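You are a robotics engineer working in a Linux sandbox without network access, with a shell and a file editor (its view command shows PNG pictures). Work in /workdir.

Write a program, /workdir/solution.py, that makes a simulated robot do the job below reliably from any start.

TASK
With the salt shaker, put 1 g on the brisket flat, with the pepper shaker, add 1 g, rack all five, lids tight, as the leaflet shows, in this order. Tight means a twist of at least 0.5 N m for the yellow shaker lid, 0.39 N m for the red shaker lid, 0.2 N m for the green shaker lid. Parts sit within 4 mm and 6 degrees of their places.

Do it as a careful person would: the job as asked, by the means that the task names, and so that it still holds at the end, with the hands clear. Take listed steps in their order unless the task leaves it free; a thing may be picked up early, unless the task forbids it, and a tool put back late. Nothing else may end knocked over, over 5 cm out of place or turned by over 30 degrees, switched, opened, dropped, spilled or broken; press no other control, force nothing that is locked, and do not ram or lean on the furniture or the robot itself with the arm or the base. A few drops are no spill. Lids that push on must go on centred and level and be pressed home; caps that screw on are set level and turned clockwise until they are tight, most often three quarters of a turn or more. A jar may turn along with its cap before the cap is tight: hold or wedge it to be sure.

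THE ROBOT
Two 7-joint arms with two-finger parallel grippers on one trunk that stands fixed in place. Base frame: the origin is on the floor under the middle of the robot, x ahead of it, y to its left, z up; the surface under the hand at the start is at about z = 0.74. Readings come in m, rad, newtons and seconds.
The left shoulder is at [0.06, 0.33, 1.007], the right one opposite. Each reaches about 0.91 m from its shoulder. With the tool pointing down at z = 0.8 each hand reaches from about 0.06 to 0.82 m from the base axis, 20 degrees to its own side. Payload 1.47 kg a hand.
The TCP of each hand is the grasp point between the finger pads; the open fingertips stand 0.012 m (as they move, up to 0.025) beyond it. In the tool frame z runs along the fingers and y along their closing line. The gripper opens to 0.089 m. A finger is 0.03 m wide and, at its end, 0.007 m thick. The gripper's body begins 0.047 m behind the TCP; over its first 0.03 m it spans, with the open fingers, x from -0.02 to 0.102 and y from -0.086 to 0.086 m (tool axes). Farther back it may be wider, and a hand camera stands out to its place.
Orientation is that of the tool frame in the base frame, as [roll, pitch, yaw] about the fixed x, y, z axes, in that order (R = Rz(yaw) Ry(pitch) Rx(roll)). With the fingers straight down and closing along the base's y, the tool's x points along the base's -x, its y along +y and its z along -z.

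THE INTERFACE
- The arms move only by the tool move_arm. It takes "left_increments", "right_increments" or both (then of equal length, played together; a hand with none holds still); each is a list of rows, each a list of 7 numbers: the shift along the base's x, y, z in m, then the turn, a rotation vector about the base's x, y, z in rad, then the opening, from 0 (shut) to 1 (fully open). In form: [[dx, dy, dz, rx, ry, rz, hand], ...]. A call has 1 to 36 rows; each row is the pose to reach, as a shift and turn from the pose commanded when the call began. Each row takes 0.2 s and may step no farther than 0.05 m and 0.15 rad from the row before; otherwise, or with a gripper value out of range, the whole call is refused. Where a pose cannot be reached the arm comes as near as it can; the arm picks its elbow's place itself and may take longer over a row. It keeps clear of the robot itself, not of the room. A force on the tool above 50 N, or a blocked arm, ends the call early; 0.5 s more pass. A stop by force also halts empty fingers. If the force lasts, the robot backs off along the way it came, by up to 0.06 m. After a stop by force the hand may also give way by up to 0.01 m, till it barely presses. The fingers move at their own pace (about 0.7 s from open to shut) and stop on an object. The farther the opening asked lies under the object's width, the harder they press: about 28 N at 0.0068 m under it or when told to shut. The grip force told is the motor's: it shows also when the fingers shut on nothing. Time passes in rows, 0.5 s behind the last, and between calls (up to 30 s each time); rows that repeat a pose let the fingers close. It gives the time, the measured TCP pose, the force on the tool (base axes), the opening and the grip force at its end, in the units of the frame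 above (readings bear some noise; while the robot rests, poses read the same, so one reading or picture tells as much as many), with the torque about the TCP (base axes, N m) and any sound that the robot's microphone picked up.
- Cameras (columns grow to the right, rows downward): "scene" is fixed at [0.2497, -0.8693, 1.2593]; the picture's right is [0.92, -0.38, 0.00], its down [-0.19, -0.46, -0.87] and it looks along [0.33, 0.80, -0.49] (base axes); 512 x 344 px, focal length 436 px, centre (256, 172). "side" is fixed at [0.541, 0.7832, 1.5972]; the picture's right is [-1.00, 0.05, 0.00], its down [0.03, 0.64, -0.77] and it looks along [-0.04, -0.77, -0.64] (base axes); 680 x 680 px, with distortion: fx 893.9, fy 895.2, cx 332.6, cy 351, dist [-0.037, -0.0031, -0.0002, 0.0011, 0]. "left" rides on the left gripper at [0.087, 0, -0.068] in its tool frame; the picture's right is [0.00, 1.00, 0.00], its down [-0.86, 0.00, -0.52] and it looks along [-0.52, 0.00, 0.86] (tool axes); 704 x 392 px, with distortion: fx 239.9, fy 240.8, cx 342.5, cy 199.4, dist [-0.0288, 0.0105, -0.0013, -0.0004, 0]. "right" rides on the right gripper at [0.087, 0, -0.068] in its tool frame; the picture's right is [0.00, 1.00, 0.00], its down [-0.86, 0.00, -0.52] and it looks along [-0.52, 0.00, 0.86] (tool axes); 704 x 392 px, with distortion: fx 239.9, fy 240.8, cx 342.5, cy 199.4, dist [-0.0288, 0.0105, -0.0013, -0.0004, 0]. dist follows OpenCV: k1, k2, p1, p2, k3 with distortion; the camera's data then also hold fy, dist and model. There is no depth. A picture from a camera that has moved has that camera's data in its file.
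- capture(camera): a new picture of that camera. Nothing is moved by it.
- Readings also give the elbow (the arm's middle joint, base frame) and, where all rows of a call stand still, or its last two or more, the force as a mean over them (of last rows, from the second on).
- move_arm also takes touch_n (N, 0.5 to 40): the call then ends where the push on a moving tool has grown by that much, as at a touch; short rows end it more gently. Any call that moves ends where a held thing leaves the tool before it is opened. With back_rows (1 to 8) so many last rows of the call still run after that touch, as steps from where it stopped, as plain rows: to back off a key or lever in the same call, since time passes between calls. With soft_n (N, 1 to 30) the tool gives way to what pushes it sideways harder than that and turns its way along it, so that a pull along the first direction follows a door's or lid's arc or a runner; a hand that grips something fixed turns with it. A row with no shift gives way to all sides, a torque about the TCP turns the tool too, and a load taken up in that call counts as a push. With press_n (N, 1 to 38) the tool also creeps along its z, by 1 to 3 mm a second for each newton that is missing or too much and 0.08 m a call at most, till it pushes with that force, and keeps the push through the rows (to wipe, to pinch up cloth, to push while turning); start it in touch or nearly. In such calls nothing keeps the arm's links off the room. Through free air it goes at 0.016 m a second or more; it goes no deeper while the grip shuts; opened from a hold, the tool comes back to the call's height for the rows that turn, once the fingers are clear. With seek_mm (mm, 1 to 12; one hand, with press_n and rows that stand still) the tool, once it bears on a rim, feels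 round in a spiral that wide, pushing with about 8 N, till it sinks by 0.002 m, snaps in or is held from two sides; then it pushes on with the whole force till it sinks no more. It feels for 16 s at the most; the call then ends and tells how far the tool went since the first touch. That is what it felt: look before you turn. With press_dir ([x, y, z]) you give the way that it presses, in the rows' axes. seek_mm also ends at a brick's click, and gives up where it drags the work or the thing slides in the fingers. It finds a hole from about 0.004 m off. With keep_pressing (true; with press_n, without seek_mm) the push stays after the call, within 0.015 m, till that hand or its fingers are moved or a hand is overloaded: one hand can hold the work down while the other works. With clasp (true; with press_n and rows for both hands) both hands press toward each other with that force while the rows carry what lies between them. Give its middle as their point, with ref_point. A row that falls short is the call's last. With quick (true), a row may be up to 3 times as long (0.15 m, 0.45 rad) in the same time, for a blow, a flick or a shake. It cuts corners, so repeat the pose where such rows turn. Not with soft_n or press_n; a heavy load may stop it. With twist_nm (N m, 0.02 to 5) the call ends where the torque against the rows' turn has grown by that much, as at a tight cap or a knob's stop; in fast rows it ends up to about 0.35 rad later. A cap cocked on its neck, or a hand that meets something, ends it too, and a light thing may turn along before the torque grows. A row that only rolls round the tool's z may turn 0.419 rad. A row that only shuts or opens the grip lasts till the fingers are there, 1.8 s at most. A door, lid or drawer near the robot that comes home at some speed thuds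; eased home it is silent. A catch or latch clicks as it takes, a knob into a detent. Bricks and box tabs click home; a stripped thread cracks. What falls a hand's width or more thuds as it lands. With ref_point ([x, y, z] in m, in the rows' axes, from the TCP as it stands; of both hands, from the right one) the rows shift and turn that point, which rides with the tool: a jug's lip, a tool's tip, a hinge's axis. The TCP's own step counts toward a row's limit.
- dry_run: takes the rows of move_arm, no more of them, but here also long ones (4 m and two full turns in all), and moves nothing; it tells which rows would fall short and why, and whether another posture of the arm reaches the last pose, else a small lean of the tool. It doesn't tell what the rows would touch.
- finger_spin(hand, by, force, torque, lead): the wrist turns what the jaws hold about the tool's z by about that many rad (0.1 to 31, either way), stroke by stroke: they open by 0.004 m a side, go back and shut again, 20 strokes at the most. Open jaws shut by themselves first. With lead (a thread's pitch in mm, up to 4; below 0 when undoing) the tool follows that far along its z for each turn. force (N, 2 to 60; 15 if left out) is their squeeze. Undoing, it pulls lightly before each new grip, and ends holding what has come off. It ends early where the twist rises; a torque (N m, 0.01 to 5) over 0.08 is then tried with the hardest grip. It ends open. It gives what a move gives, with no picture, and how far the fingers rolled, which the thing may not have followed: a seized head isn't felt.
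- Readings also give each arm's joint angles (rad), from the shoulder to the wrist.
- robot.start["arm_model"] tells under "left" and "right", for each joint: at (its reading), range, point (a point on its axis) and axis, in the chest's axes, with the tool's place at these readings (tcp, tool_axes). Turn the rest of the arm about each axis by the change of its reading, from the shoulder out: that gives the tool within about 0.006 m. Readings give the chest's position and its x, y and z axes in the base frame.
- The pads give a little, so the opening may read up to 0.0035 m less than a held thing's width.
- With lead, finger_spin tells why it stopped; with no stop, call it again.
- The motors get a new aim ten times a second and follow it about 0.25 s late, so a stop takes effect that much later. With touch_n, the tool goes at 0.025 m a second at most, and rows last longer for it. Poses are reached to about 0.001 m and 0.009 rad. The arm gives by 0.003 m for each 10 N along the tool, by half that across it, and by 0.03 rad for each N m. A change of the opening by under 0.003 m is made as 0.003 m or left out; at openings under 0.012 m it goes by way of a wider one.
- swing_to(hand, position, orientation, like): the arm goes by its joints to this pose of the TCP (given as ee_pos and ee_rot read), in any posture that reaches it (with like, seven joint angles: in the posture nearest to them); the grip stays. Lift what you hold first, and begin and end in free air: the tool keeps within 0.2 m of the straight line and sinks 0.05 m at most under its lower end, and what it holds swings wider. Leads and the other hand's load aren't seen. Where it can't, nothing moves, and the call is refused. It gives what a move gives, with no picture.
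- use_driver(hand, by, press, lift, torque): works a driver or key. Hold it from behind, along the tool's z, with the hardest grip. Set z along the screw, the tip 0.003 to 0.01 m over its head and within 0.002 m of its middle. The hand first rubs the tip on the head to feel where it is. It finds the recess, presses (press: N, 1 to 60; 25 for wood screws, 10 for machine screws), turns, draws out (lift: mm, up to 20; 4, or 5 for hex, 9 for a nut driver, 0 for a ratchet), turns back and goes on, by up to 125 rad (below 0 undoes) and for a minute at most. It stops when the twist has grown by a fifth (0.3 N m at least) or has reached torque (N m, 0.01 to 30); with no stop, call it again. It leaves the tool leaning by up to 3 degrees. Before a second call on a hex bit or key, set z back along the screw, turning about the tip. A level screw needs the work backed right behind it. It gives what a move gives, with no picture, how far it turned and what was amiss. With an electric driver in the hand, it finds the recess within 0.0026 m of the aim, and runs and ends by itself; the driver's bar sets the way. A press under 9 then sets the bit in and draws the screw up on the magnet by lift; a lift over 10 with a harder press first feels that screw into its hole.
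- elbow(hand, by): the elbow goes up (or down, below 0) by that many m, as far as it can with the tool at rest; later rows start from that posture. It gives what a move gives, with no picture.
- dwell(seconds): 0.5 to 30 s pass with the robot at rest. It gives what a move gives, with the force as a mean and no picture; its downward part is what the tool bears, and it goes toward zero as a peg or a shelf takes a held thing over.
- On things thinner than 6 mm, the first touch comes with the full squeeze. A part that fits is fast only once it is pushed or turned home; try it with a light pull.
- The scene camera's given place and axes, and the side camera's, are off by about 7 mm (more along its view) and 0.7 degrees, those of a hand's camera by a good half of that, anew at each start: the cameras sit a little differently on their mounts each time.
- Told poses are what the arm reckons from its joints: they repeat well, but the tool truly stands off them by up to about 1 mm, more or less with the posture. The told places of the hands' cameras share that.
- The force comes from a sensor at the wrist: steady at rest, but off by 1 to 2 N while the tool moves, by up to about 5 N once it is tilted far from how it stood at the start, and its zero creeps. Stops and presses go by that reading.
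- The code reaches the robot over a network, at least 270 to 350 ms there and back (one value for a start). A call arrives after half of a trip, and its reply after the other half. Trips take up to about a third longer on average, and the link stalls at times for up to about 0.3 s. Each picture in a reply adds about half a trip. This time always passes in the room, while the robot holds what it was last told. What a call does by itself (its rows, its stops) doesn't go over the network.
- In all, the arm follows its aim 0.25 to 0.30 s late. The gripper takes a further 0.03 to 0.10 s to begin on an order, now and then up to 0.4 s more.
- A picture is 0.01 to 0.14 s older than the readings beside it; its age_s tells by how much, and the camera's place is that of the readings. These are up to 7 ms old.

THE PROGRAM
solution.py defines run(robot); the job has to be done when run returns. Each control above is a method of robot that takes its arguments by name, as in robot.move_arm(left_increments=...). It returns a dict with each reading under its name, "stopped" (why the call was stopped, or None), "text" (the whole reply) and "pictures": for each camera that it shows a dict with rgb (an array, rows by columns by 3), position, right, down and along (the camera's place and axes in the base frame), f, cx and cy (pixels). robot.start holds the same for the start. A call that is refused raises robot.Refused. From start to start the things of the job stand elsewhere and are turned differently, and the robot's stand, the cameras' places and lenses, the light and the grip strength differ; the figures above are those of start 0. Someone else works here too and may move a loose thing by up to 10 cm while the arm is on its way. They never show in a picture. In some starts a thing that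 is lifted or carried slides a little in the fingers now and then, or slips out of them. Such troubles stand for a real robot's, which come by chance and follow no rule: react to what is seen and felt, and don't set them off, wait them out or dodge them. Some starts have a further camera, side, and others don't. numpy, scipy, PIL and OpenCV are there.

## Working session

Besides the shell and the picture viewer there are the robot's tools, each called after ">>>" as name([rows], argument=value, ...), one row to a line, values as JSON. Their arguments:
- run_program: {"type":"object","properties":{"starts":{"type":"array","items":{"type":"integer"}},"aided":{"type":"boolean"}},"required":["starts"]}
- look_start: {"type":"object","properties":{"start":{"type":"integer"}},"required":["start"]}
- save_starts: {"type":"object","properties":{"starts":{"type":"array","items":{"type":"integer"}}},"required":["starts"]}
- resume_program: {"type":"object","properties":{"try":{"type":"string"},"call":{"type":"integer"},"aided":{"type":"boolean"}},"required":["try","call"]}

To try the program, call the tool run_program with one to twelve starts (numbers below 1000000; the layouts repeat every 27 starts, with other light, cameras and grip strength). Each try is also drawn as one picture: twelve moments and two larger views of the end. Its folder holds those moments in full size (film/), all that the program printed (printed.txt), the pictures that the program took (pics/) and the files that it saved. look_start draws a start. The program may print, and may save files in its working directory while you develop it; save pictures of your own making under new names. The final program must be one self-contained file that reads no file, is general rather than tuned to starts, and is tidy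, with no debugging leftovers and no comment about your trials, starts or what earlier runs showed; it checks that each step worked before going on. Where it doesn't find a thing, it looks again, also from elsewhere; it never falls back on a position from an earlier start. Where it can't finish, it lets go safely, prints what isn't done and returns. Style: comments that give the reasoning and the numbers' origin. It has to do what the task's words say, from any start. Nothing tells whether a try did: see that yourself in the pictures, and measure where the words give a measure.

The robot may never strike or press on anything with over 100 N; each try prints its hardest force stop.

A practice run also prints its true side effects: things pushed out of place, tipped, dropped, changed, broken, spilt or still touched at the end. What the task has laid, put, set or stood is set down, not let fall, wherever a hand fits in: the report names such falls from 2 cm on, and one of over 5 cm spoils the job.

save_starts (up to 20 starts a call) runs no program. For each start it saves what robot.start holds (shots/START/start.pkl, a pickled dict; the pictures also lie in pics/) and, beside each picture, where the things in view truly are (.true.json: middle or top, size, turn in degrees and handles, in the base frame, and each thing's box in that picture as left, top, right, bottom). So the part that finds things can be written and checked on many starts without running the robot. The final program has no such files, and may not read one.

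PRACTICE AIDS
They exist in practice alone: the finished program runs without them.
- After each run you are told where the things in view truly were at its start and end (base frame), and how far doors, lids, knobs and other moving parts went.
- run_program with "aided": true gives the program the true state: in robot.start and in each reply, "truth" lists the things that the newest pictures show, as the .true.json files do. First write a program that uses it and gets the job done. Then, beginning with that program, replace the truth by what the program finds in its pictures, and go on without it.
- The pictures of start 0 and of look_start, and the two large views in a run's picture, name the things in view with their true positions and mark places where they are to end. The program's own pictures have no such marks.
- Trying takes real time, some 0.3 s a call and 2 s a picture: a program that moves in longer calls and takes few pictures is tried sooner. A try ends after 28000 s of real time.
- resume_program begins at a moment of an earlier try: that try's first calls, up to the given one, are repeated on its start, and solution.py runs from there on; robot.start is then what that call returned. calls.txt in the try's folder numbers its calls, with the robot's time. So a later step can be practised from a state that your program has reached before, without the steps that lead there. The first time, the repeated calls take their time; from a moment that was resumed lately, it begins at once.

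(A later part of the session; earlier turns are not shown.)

>>> run_program(starts=[300,301,302,303,304,305,306,307,308,309,310,311], aided=false)

```text
start 300: the program ran to its end; ended at 589 s after 261 calls; force stops 0; side effects: none; picture: runs/036_start300/film.png
truly, at the start (base frame, m): salt shaker middle [0.449, 0.012, 0.787], turned 1.0 degrees; brisket flat middle [0.62, -0.307, 0.761]; pepper shaker middle [0.428, -0.185, 0.787], turned -95.0 degrees; spice caddy middle [0.655, -0.045, 0.757], turned -74.0 degrees; garlic shaker middle [0.607, 0.332, 0.79], turned 116.0 degrees; paprika shaker middle [0.38, 0.081, 0.79], turned -81.0 degrees; thyme shaker middle [0.815, 0.251, 0.79], turned 119.0 degrees; white shaker lid middle [0.476, 0.207, 0.748], turned -67.0 degrees; black shaker lid middle [0.561, 0.135, 0.748], turned -96.0 degrees; yellow shaker lid middle [0.732, 0.211, 0.748], turned -104.0 degrees; red shaker lid middle [0.637, 0.167, 0.748], turned -99.0 degrees; green shaker lid middle [0.762, 0.134, 0.748], turned -93.0 degrees; small sheet pan middle [0.628, -0.306, 0.749], turned -91.0 degrees; skewer crown middle [0.615, 0.43, 0.757], turned -90.0 degrees; steel skewer middle [0.715, 0.356, 0.818], turned -90.0 degrees
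truly, at the end (base frame, m): salt shaker middle [0.446, -0.024, 0.787], turned 27.0 degrees; brisket flat middle [0.62, -0.307, 0.761]; pepper shaker middle [0.429, -0.184, 0.787], turned -90.0 degrees; spice caddy middle [0.655, -0.045, 0.757], turned -74.0 degrees; garlic shaker middle [0.607, 0.332, 0.79], turned 116.0 degrees; paprika shaker middle [0.38, 0.081, 0.79], turned -81.0 degrees; thyme shaker middle [0.783, 0.179, 0.772], turned 153.0 degrees; white shaker lid middle [0.476, 0.207, 0.748], turned -67.0 degrees; black shaker lid middle [0.561, 0.135, 0.748], turned -96.0 degrees; yellow shaker lid middle [0.732, 0.211, 0.748], turned -104.0 degrees; red shaker lid middle [0.637, 0.167, 0.748], turned -99.0 degrees; green shaker lid middle [0.759, 0.128, 0.749], turned -94.0 degrees; charcoal basket middle [0.432, -0.605, 0.77], turned 0.0 degrees; charcoal briquette middle [0.398, -0.737, 0.754], turned -87.0 degrees; charcoal briquette middle [0.471, -0.737, 0.754], turned -92.0 degrees; smoker lid middle [0.61, -0.662, 0.792], turned -90.0 degrees
Trouble: the thyme shaker slipped out of the fingers
Trouble: not found: green lid
Stopped, not found: green lid.  Not done: rack the thyme, rack the paprika, rack the garlic, screw on the green lid, screw on the red lid, screw on the yellow lid, rack the pepper, rack the salt, press on the black lid, press on the white lid, the last check.

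start 301: the program ran to its end; ended at 1239 s after 607 calls; force stops 0; side effects: none; picture: runs/036_start301/film.png
truly, at the start (base frame, m): salt shaker middle [0.53, -0.112, 0.787], turned 166.0 degrees; brisket flat middle [0.606, -0.377, 0.761]; pepper shaker middle [0.417, -0.281, 0.787], turned 172.0 degrees; spice caddy middle [0.693, -0.08, 0.757], turned -95.0 degrees; garlic shaker middle [0.444, 0.12, 0.79], turned -32.0 degrees; paprika shaker middle [0.83, 0.187, 0.79], turned 24.0 degrees; thyme shaker middle [0.518, 0.243, 0.79], turned -160.0 degrees; white shaker lid middle [0.536, 0.006, 0.748], turned -104.0 degrees; black shaker lid middle [0.539, 0.089, 0.748], turned -93.0 degrees; yellow shaker lid middle [0.743, 0.151, 0.748], turned -100.0 degrees; red shaker lid middle [0.667, 0.148, 0.748], turned -79.0 degrees; green shaker lid middle [0.759, 0.079, 0.748], turned -89.0 degrees; zucchini slice middle [0.598, 0.73, 0.76], turned 7.0 degrees; skewer pan middle [0.613, 0.58, 0.752], turned -90.0 degrees; white prep board middle [0.635, 0.805, 0.744], turned -90.0 degrees; onion slice middle [0.745, 0.73, 0.761], turned 41.0 degrees
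truly, at the end (base frame, m): salt shaker middle [0.66, -0.037, 0.799], turned 164.0 degrees; brisket flat middle [0.606, -0.377, 0.761]; pepper shaker middle [0.654, -0.116, 0.799], turned 180.0 degrees; spice caddy middle [0.692, -0.079, 0.757], turned -95.0 degrees; garlic shaker middle [0.735, -0.009, 0.802], turned 129.0 degrees; paprika shaker middle [0.729, -0.082, 0.802], turned 131.0 degrees; thyme shaker middle [0.722, -0.155, 0.802], turned -32.0 degrees; white shaker lid middle [0.66, -0.037, 0.842], turned -98.0 degrees; black shaker lid middle [0.654, -0.116, 0.842], turned -89.0 degrees; yellow shaker lid middle [0.735, -0.009, 0.847], turned -80.0 degrees; red shaker lid middle [0.729, -0.082, 0.847], turned -7.0 degrees; green shaker lid middle [0.722, -0.155, 0.847], turned 1.0 degrees; charcoal basket middle [0.432, -0.655, 0.77], turned 0.0 degrees; charcoal briquette middle [0.398, -0.787, 0.754], turned -87.0 degrees; charcoal briquette middle [0.471, -0.787, 0.754], turned -92.0 degrees; smoker lid middle [0.61, -0.712, 0.792], turned -90.0 degrees
Seasoned, racked and capped.

start 302: the program ran to its end; ended at 1215 s after 579 calls; force stops 0; side effects: none; picture: runs/036_start302/film.png
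truly, at the start (base frame, m): salt shaker middle [0.586, -0.112, 0.787], turned -36.0 degrees; brisket flat middle [0.661, -0.391, 0.761]; pepper shaker middle [0.49, -0.039, 0.787], turned -128.0 degrees; spice caddy middle [0.728, -0.114, 0.757], turned -98.0 degrees; garlic shaker middle [0.495, 0.121, 0.79], turned -98.0 degrees; paprika shaker middle [0.486, -0.125, 0.79], turned -33.0 degrees; thyme shaker middle [0.686, 0.28, 0.79], turned -20.0 degrees; white shaker lid middle [0.58, 0.075, 0.748], turned -90.0 degrees; black shaker lid middle [0.63, 0.16, 0.748], turned -90.0 degrees; yellow shaker lid middle [0.738, 0.057, 0.748], turned -108.0 degrees; red shaker lid middle [0.716, 0.156, 0.748], turned -91.0 degrees; green shaker lid middle [0.82, 0.122, 0.748], turned -86.0 degrees; skewer crown middle [0.665, 0.38, 0.757], turned -90.0 degrees; small sheet pan middle [0.669, -0.389, 0.749], turned -91.0 degrees; steel skewer middle [0.765, 0.306, 0.818], turned -90.0 degrees
truly, at the end (base frame, m): salt shaker middle [0.698, -0.068, 0.799], turned -67.0 degrees; brisket flat middle [0.661, -0.391, 0.761]; pepper shaker middle [0.687, -0.148, 0.799], turned -147.0 degrees; spice caddy middle [0.727, -0.113, 0.757], turned -98.0 degrees; garlic shaker middle [0.774, -0.045, 0.802], turned 61.0 degrees; paprika shaker middle [0.762, -0.117, 0.802], turned 155.0 degrees; thyme shaker middle [0.752, -0.192, 0.802], turned 85.0 degrees; white shaker lid middle [0.698, -0.068, 0.842], turned -91.0 degrees; black shaker lid middle [0.687, -0.148, 0.842], turned -130.0 degrees; yellow shaker lid middle [0.774, -0.045, 0.847], turned -11.0 degrees; red shaker lid middle [0.762, -0.117, 0.847], turned 4.0 degrees; green shaker lid middle [0.752, -0.192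, 0.847], turned 55.0 degrees; charcoal basket middle [0.482, -0.655, 0.77], turned 0.0 degrees; charcoal briquette middle [0.521, -0.787, 0.754], turned -92.0 degrees; smoker lid middle [0.66, -0.712, 0.792], turned -90.0 degrees; skewer pan middle [0.663, 0.58, 0.752], turned -90.0 degrees
Seasoned, racked and capped.

start 303: the program ran to its end; ended at 1475 s after 692 calls; force stops 0; side effects: none; picture: runs/036_start303/film.png
truly, at the start (base frame, m): salt shaker middle [0.443, 0.097, 0.787], turned 11.0 degrees; brisket flat middle [0.61, -0.404, 0.761]; pepper shaker middle [0.413, -0.215, 0.787], turned -124.0 degrees; spice caddy middle [0.689, -0.152, 0.757], turned -94.0 degrees; garlic shaker middle [0.499, -0.045, 0.79], turned 8.0 degrees; paprika shaker middle [0.63, 0.237, 0.79], turned -16.0 degrees; thyme shaker middle [0.519, -0.19, 0.79], turned 160.0 degrees; white shaker lid middle [0.492, 0.034, 0.748], turned -76.0 degrees; black shaker lid middle [0.579, 0.089, 0.748], turned -106.0 degrees; yellow shaker lid middle [0.755, 0.106, 0.748], turned -91.0 degrees; red shaker lid middle [0.673, 0.154, 0.748], turned -72.0 degrees; green shaker lid middle [0.686, 0.028, 0.748], turned -74.0 degrees; skewer crown middle [0.615, 0.33, 0.757], turned -90.0 degrees; steel skewer middle [0.715, 0.256, 0.818], turned -90.0 degrees; steel skewer middle [0.715, 0.318, 0.818], turned -90.0 degrees; small sheet pan middle [0.617, -0.402, 0.749], turned -84.0 degrees
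truly, at the end (base frame, m): salt shaker middle [0.655, -0.108, 0.799], turned 1.0 degrees; brisket flat middle [0.61, -0.404, 0.761]; pepper shaker middle [0.649, -0.188, 0.799], turned -156.0 degrees; spice caddy middle [0.687, -0.152, 0.757], turned -95.0 degrees; garlic shaker middle [0.731, -0.081, 0.802], turned 156.0 degrees; paprika shaker middle [0.724, -0.154, 0.802], turned 121.0 degrees; thyme shaker middle [0.718, -0.228, 0.802], turned -56.0 degrees; white shaker lid middle [0.655, -0.108, 0.842], turned -85.0 degrees; black shaker lid middle [0.649, -0.188, 0.842], turned -146.0 degrees; yellow shaker lid middle [0.731, -0.081, 0.847], turned -87.0 degrees; red shaker lid middle [0.724, -0.154, 0.847], turned -14.0 degrees; green shaker lid middle [0.718, -0.228, 0.847], turned -17.0 degrees; charcoal basket middle [0.432, -0.705, 0.77], turned 0.0 degrees; zucchini slice middle [0.598, 0.68, 0.76], turned 7.0 degrees; skewer pan middle [0.613, 0.53, 0.752], turned -90.0 degrees; small sheet pan middle [0.617, -0.402, 0.749], turned -84.0 degrees
Trouble: the salt shaker slipped out of the fingers
Seasoned, racked and capped.

start 304: the program ran to its end; ended at 1056 s after 510 calls; force stops 0; side effects: none; picture: runs/036_start304/film.png
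truly, at the start (base frame, m): salt shaker middle [0.455, -0.312, 0.787], turned 156.0 degrees; brisket flat middle [0.631, -0.501, 0.761]; pepper shaker middle [0.375, -0.176, 0.787], turned -2.0 degrees; spice caddy middle [0.677, -0.227, 0.757], turned -91.0 degrees; garlic shaker middle [0.746, 0.137, 0.79], turned -106.0 degrees; paprika shaker middle [0.47, -0.085, 0.79], turned 107.0 degrees; thyme shaker middle [0.548, -0.098, 0.79], turned -53.0 degrees; white shaker lid middle [0.486, 0.008, 0.748], turned -79.0 degrees; black shaker lid middle [0.567, 0.013, 0.748], turned -105.0 degrees; yellow shaker lid middle [0.773, 0.061, 0.748], turned -75.0 degrees; red shaker lid middle [0.701, 0.028, 0.748], turned -97.0 degrees; green shaker lid middle [0.77, -0.022, 0.748], turned -90.0 degrees; zucchini slice middle [0.598, 0.63, 0.76], turned 7.0 degrees; skewer pan middle [0.613, 0.48, 0.752], turned -90.0 degrees; white prep board middle [0.635, 0.705, 0.744], turned -90.0 degrees; skewer crown middle [0.615, 0.28, 0.757], turned -90.0 degrees
truly, at the end (base frame, m): salt shaker middle [0.641, -0.187, 0.799], turned 154.0 degrees; brisket flat middle [0.631, -0.501, 0.761]; pepper shaker middle [0.639, -0.267, 0.799], turned -23.0 degrees; spice caddy middle [0.675, -0.228, 0.757], turned -91.0 degrees; garlic shaker middle [0.714, -0.154, 0.802], turned -57.0 degrees; paprika shaker middle [0.711, -0.228, 0.802], turned -83.0 degrees; thyme shaker middle [0.711, -0.303, 0.802], turned 98.0 degrees; white shaker lid middle [0.641, -0.187, 0.842], turned -89.0 degrees; black shaker lid middle [0.639, -0.267, 0.842], turned -133.0 degrees; yellow shaker lid middle [0.714, -0.154, 0.847], turned -15.0 degrees; red shaker lid middle [0.711, -0.228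, 0.847], turned -5.0 degrees; green shaker lid middle [0.711, -0.303, 0.847], turned -58.0 degrees; charcoal basket middle [0.432, -0.755, 0.77], turned 0.0 degrees; zucchini slice middle [0.598, 0.63, 0.76], turned 7.0 degrees; skewer pan middle [0.613, 0.48, 0.752], turned -90.0 degrees; small sheet pan middle [0.639, -0.5, 0.749], turned -88.0 degrees
Seasoned, racked and capped.

start 305: the program ran to its end; ended at 1120 s after 523 calls; force stops 0; side effects: none; picture: runs/036_start305/film.png
truly, at the start (base frame, m): salt shaker middle [0.381, -0.12, 0.787], turned 97.0 degrees; brisket flat middle [0.565, -0.401, 0.761]; pepper shaker middle [0.519, -0.205, 0.787], turned 149.0 degrees; spice caddy middle [0.694, -0.108, 0.757], turned -96.0 degrees; garlic shaker middle [0.465, 0.055, 0.79], turned -155.0 degrees; paprika shaker middle [0.579, 0.26, 0.79], turned -59.0 degrees; thyme shaker middle [0.819, 0.166, 0.79], turned 174.0 degrees; white shaker lid middle [0.548, 0.058, 0.748], turned -113.0 degrees; black shaker lid middle [0.562, 0.16, 0.748], turned -90.0 degrees; yellow shaker lid middle [0.71, 0.234, 0.748], turned -69.0 degrees; red shaker lid middle [0.657, 0.145, 0.748], turned -113.0 degrees; green shaker lid middle [0.753, 0.081, 0.748], turned -84.0 degrees; skewer crown middle [0.616, 0.38, 0.757], turned -90.0 degrees; small sheet pan middle [0.572, -0.4, 0.749], turned -93.0 degrees; steel skewer middle [0.715, 0.306, 0.818], turned -90.0 degrees; steel skewer middle [0.715, 0.368, 0.818], turned -90.0 degrees
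truly, at the end (base frame, m): salt shaker middle [0.662, -0.063, 0.799], turned 118.0 degrees; brisket flat middle [0.565, -0.401, 0.761]; pepper shaker middle [0.654, -0.142, 0.799], turned 136.0 degrees; spice caddy middle [0.693, -0.107, 0.757], turned -96.0 degrees; garlic shaker middle [0.737, -0.037, 0.802], turned 2.0 degrees; paprika shaker middle [0.728, -0.109, 0.802], turned -5.0 degrees; thyme shaker middle [0.72, -0.185, 0.802], turned -53.0 degrees; white shaker lid middle [0.662, -0.063, 0.842], turned -113.0 degrees; black shaker lid middle [0.654, -0.142, 0.842], turned -95.0 degrees; yellow shaker lid middle [0.737, -0.037, 0.847], turned -101.0 degrees; red shaker lid middle [0.728, -0.109, 0.847], turned -30.0 degrees; green shaker lid middle [0.72, -0.185, 0.847], turned 35.0 degrees; charcoal basket middle [0.432, -0.655, 0.77], turned 0.0 degrees; charcoal briquette middle [0.398, -0.787, 0.754], turned -87.0 degrees; small sheet pan middle [0.572, -0.4, 0.749], turned -93.0 degrees; skewer pan middle [0.613, 0.58, 0.752], turned -90.0 degrees
Seasoned, racked and capped.

start 306: the program ran to its end; ended at 1192 s after 549 calls; force stops 0; side effects: none; picture: runs/036_start306/film.png
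truly, at the start (base frame, m): salt shaker middle [0.502, -0.04, 0.787], turned 37.0 degrees; brisket flat middle [0.615, -0.344, 0.761]; pepper shaker middle [0.465, -0.162, 0.787], turned 49.0 degrees; spice caddy middle [0.693, -0.052, 0.757], turned -94.0 degrees; garlic shaker middle [0.454, 0.052, 0.79], turned -116.0 degrees; paprika shaker middle [0.672, 0.171, 0.79], turned -125.0 degrees; thyme shaker middle [0.787, 0.297, 0.79], turned -18.0 degrees; white shaker lid middle [0.575, 0.113, 0.748], turned -100.0 degrees; black shaker lid middle [0.517, 0.198, 0.748], turned -77.0 degrees; yellow shaker lid middle [0.745, 0.21, 0.748], turned -90.0 degrees; red shaker lid middle [0.662, 0.239, 0.748], turned -79.0 degrees; green shaker lid middle [0.836, 0.144, 0.748], turned -84.0 degrees; small sheet pan middle [0.623, -0.343, 0.749], turned -93.0 degrees
truly, at the end (base frame, m): salt shaker middle [0.66, -0.009, 0.799], turned 47.0 degrees; brisket flat middle [0.615, -0.344, 0.761]; pepper shaker middle [0.654, -0.088, 0.799], turned 34.0 degrees; spice caddy middle [0.692, -0.051, 0.757], turned -94.0 degrees; garlic shaker middle [0.733, 0.022, 0.802], turned 41.0 degrees; paprika shaker middle [0.729, -0.053, 0.802], turned 13.0 degrees; thyme shaker middle [0.723, -0.128, 0.802], turned 52.0 degrees; white shaker lid middle [0.66, -0.009, 0.842], turned -97.0 degrees; black shaker lid middle [0.654, -0.088, 0.842], turned -66.0 degrees; yellow shaker lid middle [0.733, 0.022, 0.847], turned -60.0 degrees; red shaker lid middle [0.729, -0.053, 0.847], turned -13.0 degrees; green shaker lid middle [0.723, -0.128, 0.847], turned -18.0 degrees; charcoal basket middle [0.432, -0.605, 0.77], turned 0.0 degrees; charcoal briquette middle [0.398,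 -0.737, 0.754], turned -87.0 degrees; charcoal briquette middle [0.471, -0.737, 0.754], turned -92.0 degrees; smoker lid middle [0.61, -0.662, 0.792], turned -90.0 degrees
Seasoned, racked and capped.

start 307: the program ran to its end; ended at 1101 s after 507 calls; force stops 0; side effects: none; picture: runs/036_start307/film.png
truly, at the start (base frame, m): salt shaker middle [0.403, -0.052, 0.787], turned 45.0 degrees; brisket flat middle [0.553, -0.413, 0.761]; pepper shaker middle [0.549, -0.208, 0.787], turned 2.0 degrees; spice caddy middle [0.687, -0.153, 0.757], turned -96.0 degrees; garlic shaker middle [0.416, -0.161, 0.79], turned 92.0 degrees; paprika shaker middle [0.693, 0.182, 0.79], turned -92.0 degrees; thyme shaker middle [0.483, 0.147, 0.79], turned -136.0 degrees; white shaker lid middle [0.496, -0.018, 0.748], turned -108.0 degrees; black shaker lid middle [0.574, 0.122, 0.748], turned -75.0 degrees; yellow shaker lid middle [0.69, 0.026, 0.748], turned -102.0 degrees; red shaker lid middle [0.694, 0.115, 0.748], turned -75.0 degrees; green shaker lid middle [0.773, 0.05, 0.748], turned -88.0 degrees; small sheet pan middle [0.56, -0.41, 0.749], turned -80.0 degrees; skewer crown middle [0.615, 0.33, 0.757], turned -90.0 degrees; steel skewer middle [0.715, 0.256, 0.818], turned -90.0 degrees; steel skewer middle [0.715, 0.318, 0.818], turned -90.0 degrees
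truly, at the end (base frame, m): salt shaker middle [0.656, -0.109, 0.799], turned 55.0 degrees; brisket flat middle [0.553, -0.413, 0.761]; pepper shaker middle [0.646, -0.188, 0.799], turned 0.0 degrees; spice caddy middle [0.686, -0.153, 0.757], turned -97.0 degrees; garlic shaker middle [0.731, -0.085, 0.802], turned -122.0 degrees; paprika shaker middle [0.722, -0.158, 0.802], turned 115.0 degrees; thyme shaker middle [0.713, -0.231, 0.802], turned -30.0 degrees; white shaker lid middle [0.656, -0.109, 0.842], turned -93.0 degrees; black shaker lid middle [0.646, -0.188, 0.842], turned -73.0 degrees; yellow shaker lid middle [0.731, -0.085, 0.847], turned -42.0 degrees; red shaker lid middle [0.722, -0.158, 0.847], turned 10.0 degrees; green shaker lid middle [0.713, -0.231, 0.847], turned -6.0 degrees; charcoal basket middle [0.432, -0.705, 0.77], turned 0.0 degrees; small sheet pan middle [0.56, -0.41, 0.749], turned -80.0 degrees; zucchini slice middle [0.598, 0.68, 0.76], turned 7.0 degrees; skewer pan middle [0.613, 0.53, 0.752], turned -90.0 degrees
Seasoned, racked and capped.

start 308: the program ran to its end; ended at 1099 s after 528 calls; force stops 0; side effects: none; picture: runs/036_start308/film.png
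truly, at the start (base frame, m): salt shaker middle [0.57, 0.002, 0.787], turned -180.0 degrees; brisket flat middle [0.599, -0.448, 0.761]; pepper shaker middle [0.435, -0.268, 0.787], turned -83.0 degrees; spice caddy middle [0.693, -0.145, 0.757], turned -87.0 degrees; garlic shaker middle [0.543, -0.085, 0.79], turned 92.0 degrees; paprika shaker middle [0.638, 0.22, 0.79], turned 159.0 degrees; thyme shaker middle [0.849, 0.077, 0.79], turned -65.0 degrees; white shaker lid middle [0.657, 0.023, 0.748], turned -91.0 degrees; black shaker lid middle [0.57, 0.117, 0.748], turned -91.0 degrees; yellow shaker lid middle [0.74, 0.13, 0.748], turned -91.0 degrees; red shaker lid middle [0.657, 0.136, 0.748], turned -83.0 degrees; green shaker lid middle [0.758, 0.034, 0.748], turned -92.0 degrees; zucchini slice middle [0.598, 0.68, 0.76], turned 7.0 degrees; skewer pan middle [0.613, 0.53, 0.752], turned -90.0 degrees; white prep board middle [0.635, 0.755, 0.744], turned -90.0 degrees; small sheet pan middle [0.606, -0.446, 0.749], turned -84.0 degrees
truly, at the end (base frame, m): salt shaker middle [0.655, -0.106, 0.799], turned 113.0 degrees; brisket flat middle [0.599, -0.448, 0.761]; pepper shaker middle [0.66, -0.186, 0.799], turned -92.0 degrees; spice caddy middle [0.693, -0.144, 0.757], turned -87.0 degrees; garlic shaker middle [0.726, -0.068, 0.802], turned -76.0 degrees; paprika shaker middle [0.728, -0.141, 0.802], turned -19.0 degrees; thyme shaker middle [0.733, -0.216, 0.802], turned 100.0 degrees; white shaker lid middle [0.655, -0.106, 0.842], turned -101.0 degrees; black shaker lid middle [0.66, -0.186, 0.842], turned -134.0 degrees; yellow shaker lid middle [0.726, -0.068, 0.847], turned -51.0 degrees; red shaker lid middle [0.728, -0.141, 0.847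], turned 8.0 degrees; green shaker lid middle [0.733, -0.216, 0.847], turned -40.0 degrees; charcoal basket middle [0.432, -0.705, 0.77], turned 0.0 degrees; zucchini slice middle [0.598, 0.68, 0.76], turned 7.0 degrees; skewer pan middle [0.613, 0.53, 0.752], turned -90.0 degrees; small sheet pan middle [0.606, -0.446, 0.749], turned -84.0 degrees
Seasoned, racked and capped.

start 309: the program ran to its end; ended at 1143 s after 522 calls; force stops 0; side effects: none; picture: runs/036_start309/film.png
truly, at the start (base frame, m): salt shaker middle [0.499, -0.201, 0.787], turned -72.0 degrees; brisket flat middle [0.627, -0.362, 0.761]; pepper shaker middle [0.413, 0.007, 0.787], turned -80.0 degrees; spice caddy middle [0.682, -0.057, 0.757], turned -95.0 degrees; garlic shaker middle [0.376, -0.217, 0.79], turned 135.0 degrees; paprika shaker middle [0.815, 0.271, 0.79], turned 70.0 degrees; thyme shaker middle [0.591, 0.329, 0.79], turned -7.0 degrees; white shaker lid middle [0.548, 0.086, 0.748], turned -101.0 degrees; black shaker lid middle [0.562, 0.186, 0.748], turned -92.0 degrees; yellow shaker lid middle [0.65, 0.132, 0.748], turned -86.0 degrees; red shaker lid middle [0.716, 0.216, 0.748], turned -97.0 degrees; green shaker lid middle [0.827, 0.161, 0.748], turned -97.0 degrees; small sheet pan middle [0.634, -0.36, 0.749], turned -89.0 degrees; skewer pan middle [0.613, 0.63, 0.752], turned -90.0 degrees; leaflet middle [0.896, -0.1, 0.873], turned -90.0 degrees; zucchini slice middle [0.598, 0.78, 0.76], turned 7.0 degrees
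truly, at the end (base frame, m): salt shaker middle [0.65, -0.013, 0.799], turned -68.0 degrees; brisket flat middle [0.627, -0.362, 0.761]; pepper shaker middle [0.643, -0.092, 0.799], turned -118.0 degrees; spice caddy middle [0.681, -0.056, 0.757], turned -95.0 degrees; garlic shaker middle [0.725, 0.015, 0.802], turned -79.0 degrees; paprika shaker middle [0.718, -0.06, 0.802], turned 156.0 degrees; thyme shaker middle [0.711, -0.132, 0.802], turned 120.0 degrees; white shaker lid middle [0.65, -0.013, 0.842], turned -98.0 degrees; black shaker lid middle [0.643, -0.092, 0.842], turned -97.0 degrees; yellow shaker lid middle [0.725, 0.015, 0.847], turned -22.0 degrees; red shaker lid middle [0.718, -0.06, 0.847], turned -41.0 degrees; green shaker lid middle [0.711, -0.132, 0.847], turned -47.0 degrees; charcoal basket middle [0.432, -0.605, 0.77], turned 0.0 degrees; charcoal briquette middle [0.398, -0.737, 0.754], turned -87.0 degrees; charcoal briquette middle [0.471, -0.737, 0.754], turned -92.0 degrees; smoker lid middle [0.61, -0.662, 0.792], turned -90.0 degrees
Seasoned, racked and capped.

start 310: the program ran to its end; ended at 1152 s after 555 calls; force stops 0; side effects: none; picture: runs/036_start310/film.png
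truly, at the start (base frame, m): salt shaker middle [0.451, -0.075, 0.787], turned -15.0 degrees; brisket flat middle [0.619, -0.472, 0.761]; pepper shaker middle [0.488, -0.304, 0.787], turned 163.0 degrees; spice caddy middle [0.661, -0.199, 0.757], turned -72.0 degrees; garlic shaker middle [0.497, 0.094, 0.79], turned 171.0 degrees; paprika shaker middle [0.495, -0.229, 0.79], turned -93.0 degrees; thyme shaker middle [0.621, -0.025, 0.79], turned 7.0 degrees; white shaker lid middle [0.519, -0.018, 0.748], turned -104.0 degrees; black shaker lid middle [0.584, 0.062, 0.748], turned -89.0 degrees; yellow shaker lid middle [0.74, 0.13, 0.748], turned -81.0 degrees; red shaker lid middle [0.665, 0.047, 0.748], turned -94.0 degrees; green shaker lid middle [0.77, -0.022, 0.748], turned -90.0 degrees; small sheet pan middle [0.627, -0.47, 0.749], turned -86.0 degrees; skewer crown middle [0.615, 0.28, 0.757], turned -90.0 degrees; steel skewer middle [0.715, 0.206, 0.818], turned -90.0 degrees; steel skewer middle [0.715, 0.268, 0.818], turned -90.0 degrees
truly, at the end (base frame, m): salt shaker middle [0.614, -0.173, 0.799], turned -59.0 degrees; brisket flat middle [0.619, -0.472, 0.761]; pepper shaker middle [0.639, -0.249, 0.799], turned 113.0 degrees; spice caddy middle [0.66, -0.2, 0.757], turned -72.0 degrees; garlic shaker middle [0.672, -0.118, 0.802], turned 1.0 degrees; paprika shaker middle [0.694, -0.188, 0.802], turned 19.0 degrees; thyme shaker middle [0.717, -0.258, 0.802], turned 151.0 degrees; white shaker lid middle [0.614, -0.173, 0.842], turned -122.0 degrees; black shaker lid middle [0.639, -0.249, 0.842], turned -102.0 degrees; yellow shaker lid middle [0.672, -0.118, 0.847], turned -69.0 degrees; red shaker lid middle [0.694, -0.188, 0.847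], turned -97.0 degrees; green shaker lid middle [0.717, -0.258, 0.847], turned -73.0 degrees; charcoal basket middle [0.432, -0.755, 0.77], turned 0.0 degrees; zucchini slice middle [0.598, 0.63, 0.76], turned 7.0 degrees; skewer pan middle [0.613, 0.48, 0.752], turned -90.0 degrees; small sheet pan middle [0.627, -0.47, 0.749], turned -86.0 degrees
Seasoned, racked and capped.

start 311: the program ran to its end; ended at 1129 s after 520 calls; force stops 0; side effects: none; picture: runs/036_start311/film.png
truly, at the start (base frame, m): salt shaker middle [0.421, -0.143, 0.787], turned -10.0 degrees; brisket flat middle [0.559, -0.391, 0.761]; pepper shaker middle [0.397, 0.08, 0.787], turned -67.0 degrees; spice caddy middle [0.605, -0.118, 0.757], turned 121.0 degrees; garlic shaker middle [0.47, 0.219, 0.79], turned -156.0 degrees; paprika shaker middle [0.644, 0.069, 0.79], turned -101.0 degrees; thyme shaker middle [0.812, 0.164, 0.79], turned 158.0 degrees; white shaker lid middle [0.536, 0.065, 0.748], turned -96.0 degrees; black shaker lid middle [0.574, 0.169, 0.748], turned -102.0 degrees; yellow shaker lid middle [0.74, 0.189, 0.748], turned -95.0 degrees; red shaker lid middle [0.649, 0.175, 0.748], turned -96.0 degrees; green shaker lid middle [0.757, 0.091, 0.748], turned -93.0 degrees; skewer crown middle [0.615, 0.38, 0.757], turned -90.0 degrees; steel skewer middle [0.715, 0.306, 0.818], turned -90.0 degrees; steel skewer middle [0.715, 0.368, 0.818], turned -90.0 degrees; small sheet pan middle [0.566, -0.389, 0.749], turned -85.0 degrees
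truly, at the end (base frame, m): salt shaker middle [0.658, -0.132, 0.799], turned -21.0 degrees; brisket flat middle [0.559, -0.391, 0.761]; pepper shaker middle [0.617, -0.063, 0.799], turned -92.0 degrees; spice caddy middle [0.606, -0.117, 0.757], turned 121.0 degrees; garlic shaker middle [0.612, -0.2, 0.802], turned 10.0 degrees; paprika shaker middle [0.574, -0.136, 0.802], turned 35.0 degrees; thyme shaker middle [0.537, -0.073, 0.802], turned -46.0 degrees; white shaker lid middle [0.658, -0.132, 0.842], turned -74.0 degrees; black shaker lid middle [0.617, -0.063, 0.842], turned -119.0 degrees; yellow shaker lid middle [0.612, -0.2, 0.847], turned -57.0 degrees; red shaker lid middle [0.574, -0.136, 0.847], turned -57.0 degrees; green shaker lid middle [0.537, -0.073, 0.847], turned -46.0 degrees; charcoal basket middle [0.432, -0.655, 0.77], turned 0.0 degrees; charcoal briquette middle [0.398, -0.787, 0.754], turned -87.0 degrees; smoker lid middle [0.61, -0.712, 0.792], turned -90.0 degrees; skewer pan middle [0.613, 0.58, 0.752], turned -90.0 degrees
Seasoned, racked and capped.
```

View /workdir/runs/036_start300/film.png

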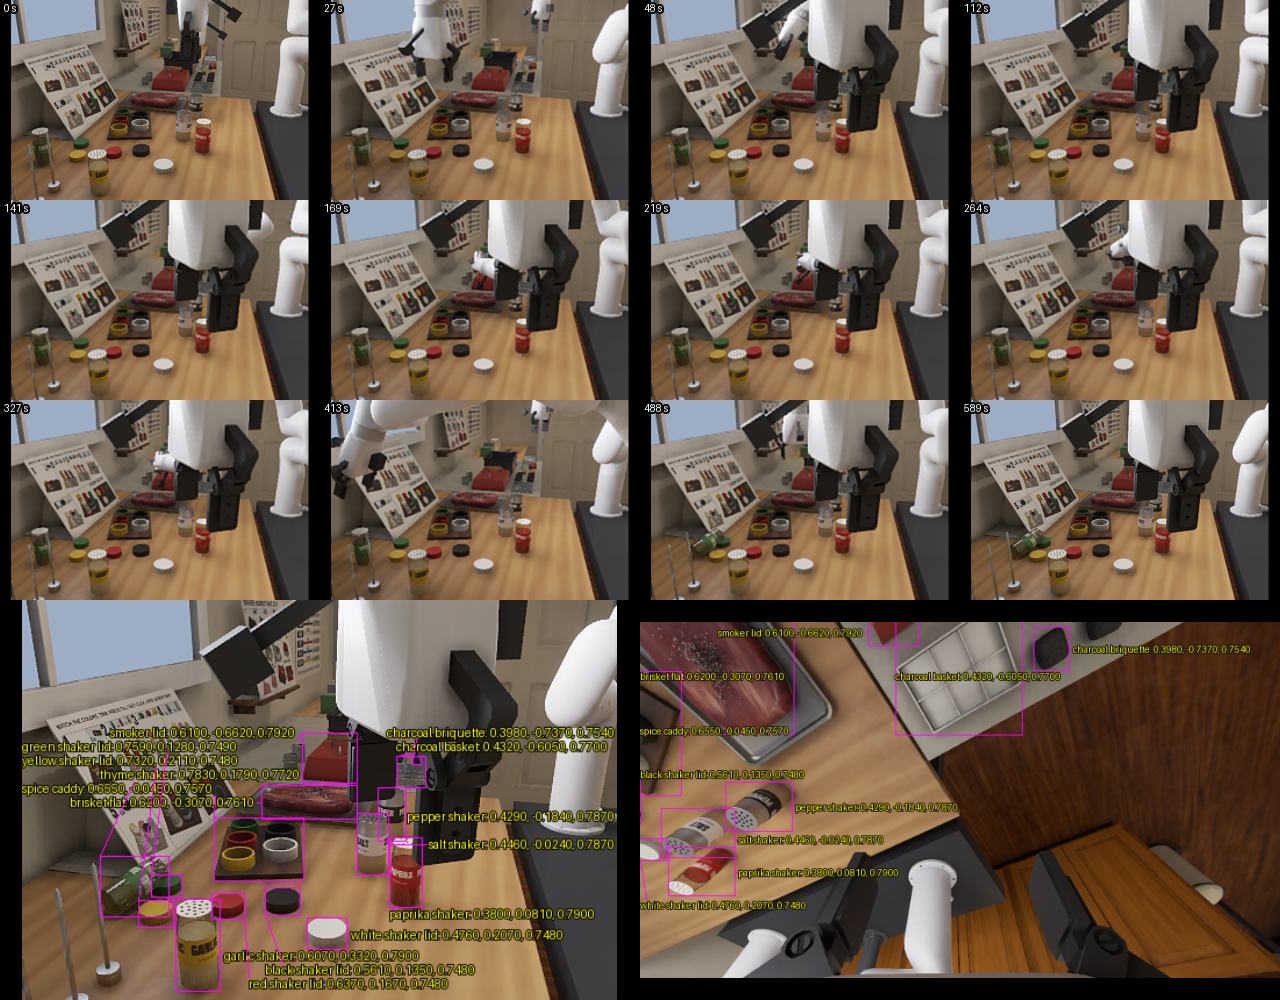

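```bash
cd /workdir && ls runs/036_start300 runs/036_start300/pics | head -120; tail -40 runs/036_start300/calls.txt | cut -c1-220
```

```text
runs/036_start300:
calls.txt
film
film.png
pics
printed.txt
solution.py

runs/036_start300/pics:
000_left.json
000_left.png
000_right.json
000_right.png
000_scene.json
000_scene.png
000_side.json
000_side.png
005_left.json
005_left.png
009_left.json
009_left.png
012_left.json
012_left.png
016_left.json
016_left.png
020_left.json
020_left.png
025_right.json
025_right.png
028_right.json
028_right.png
032_right.json
032_right.png
036_right.json
036_right.png
039_right.json
039_right.png
043_right.json
043_right.png
047_right.json
047_right.png
051_right.json
051_right.png
055_right.json
055_right.png
057_right.json
057_right.png
062_right.json
062_right.png
066_right.json
066_right.png
075_right.json
075_right.png
077_right.json
077_right.png
082_right.json
082_right.png
087_left.json
087_left.png
095_right.json
095_right.png
101_right.json
101_right.png
107_right.json
107_right.png
111_right.json
111_right.png
114_right.json
114_right.png
122_right.json
122_right.png
126_right.json
126_right.png
128_right.json
128_right.png
132_right.json
132_right.png
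137_left.json
137_left.png
144_right.json
144_right.png
150_right.json
150_right.png
156_right.json
156_right.png
162_right.json
162_right.png
168_right.json
168_right.png
174_right.json
174_right.png
177_right.json
177_right.png
180_right.json
180_right.png
188_right.json
188_right.png
197_left.json
197_left.png
199_left.json
199_left.png
205_left.json
205_left.png
208_left.json
208_left.png
212_left.json
212_left.png
215_left.json
215_left.png
218_left.json
218_left.png
224_right.json
224_right.png
230_right.json
230_right.png
235_right.json
235_right.png
238_right.json
238_right.png
241_right.json
222 513.2 s swing_to
223 514.5 s move_arm
224 514.8 s capture
225 517.8 s swing_to
226 519.1 s move_arm
227 519.4 s capture
228 524.0 s swing_to
229 525.2 s move_arm
230 525.6 s capture
231 528.6 s swing_to
232 529.9 s move_arm
233 531.8 s swing_to
234 533.1 s move_arm
235 534.4 s move_arm
236 534.7 s capture
237 536.1 s move_arm
238 537.7 s swing_to
239 538.9 s move_arm
240 540.2 s move_arm
241 540.5 s capture
242 542.0 s move_arm
243 543.5 s swing_to
244 544.8 s move_arm
245 546.0 s move_arm
246 546.3 s capture
247 548.2 s swing_to
248 549.5 s move_arm
249 549.8 s capture
250 551.7 s swing_to
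251 552.9 s move_arm
252 553.2 s capture
253 556.1 s swing_to
254 557.3 s move_arm
255 557.6 s capture
256 562.4 s swing_to
257 563.6 s move_arm
258 564.0 s capture
259 584.9 s move_arm
260 587.4 s swing_to
261 588.7 s move_arm
```

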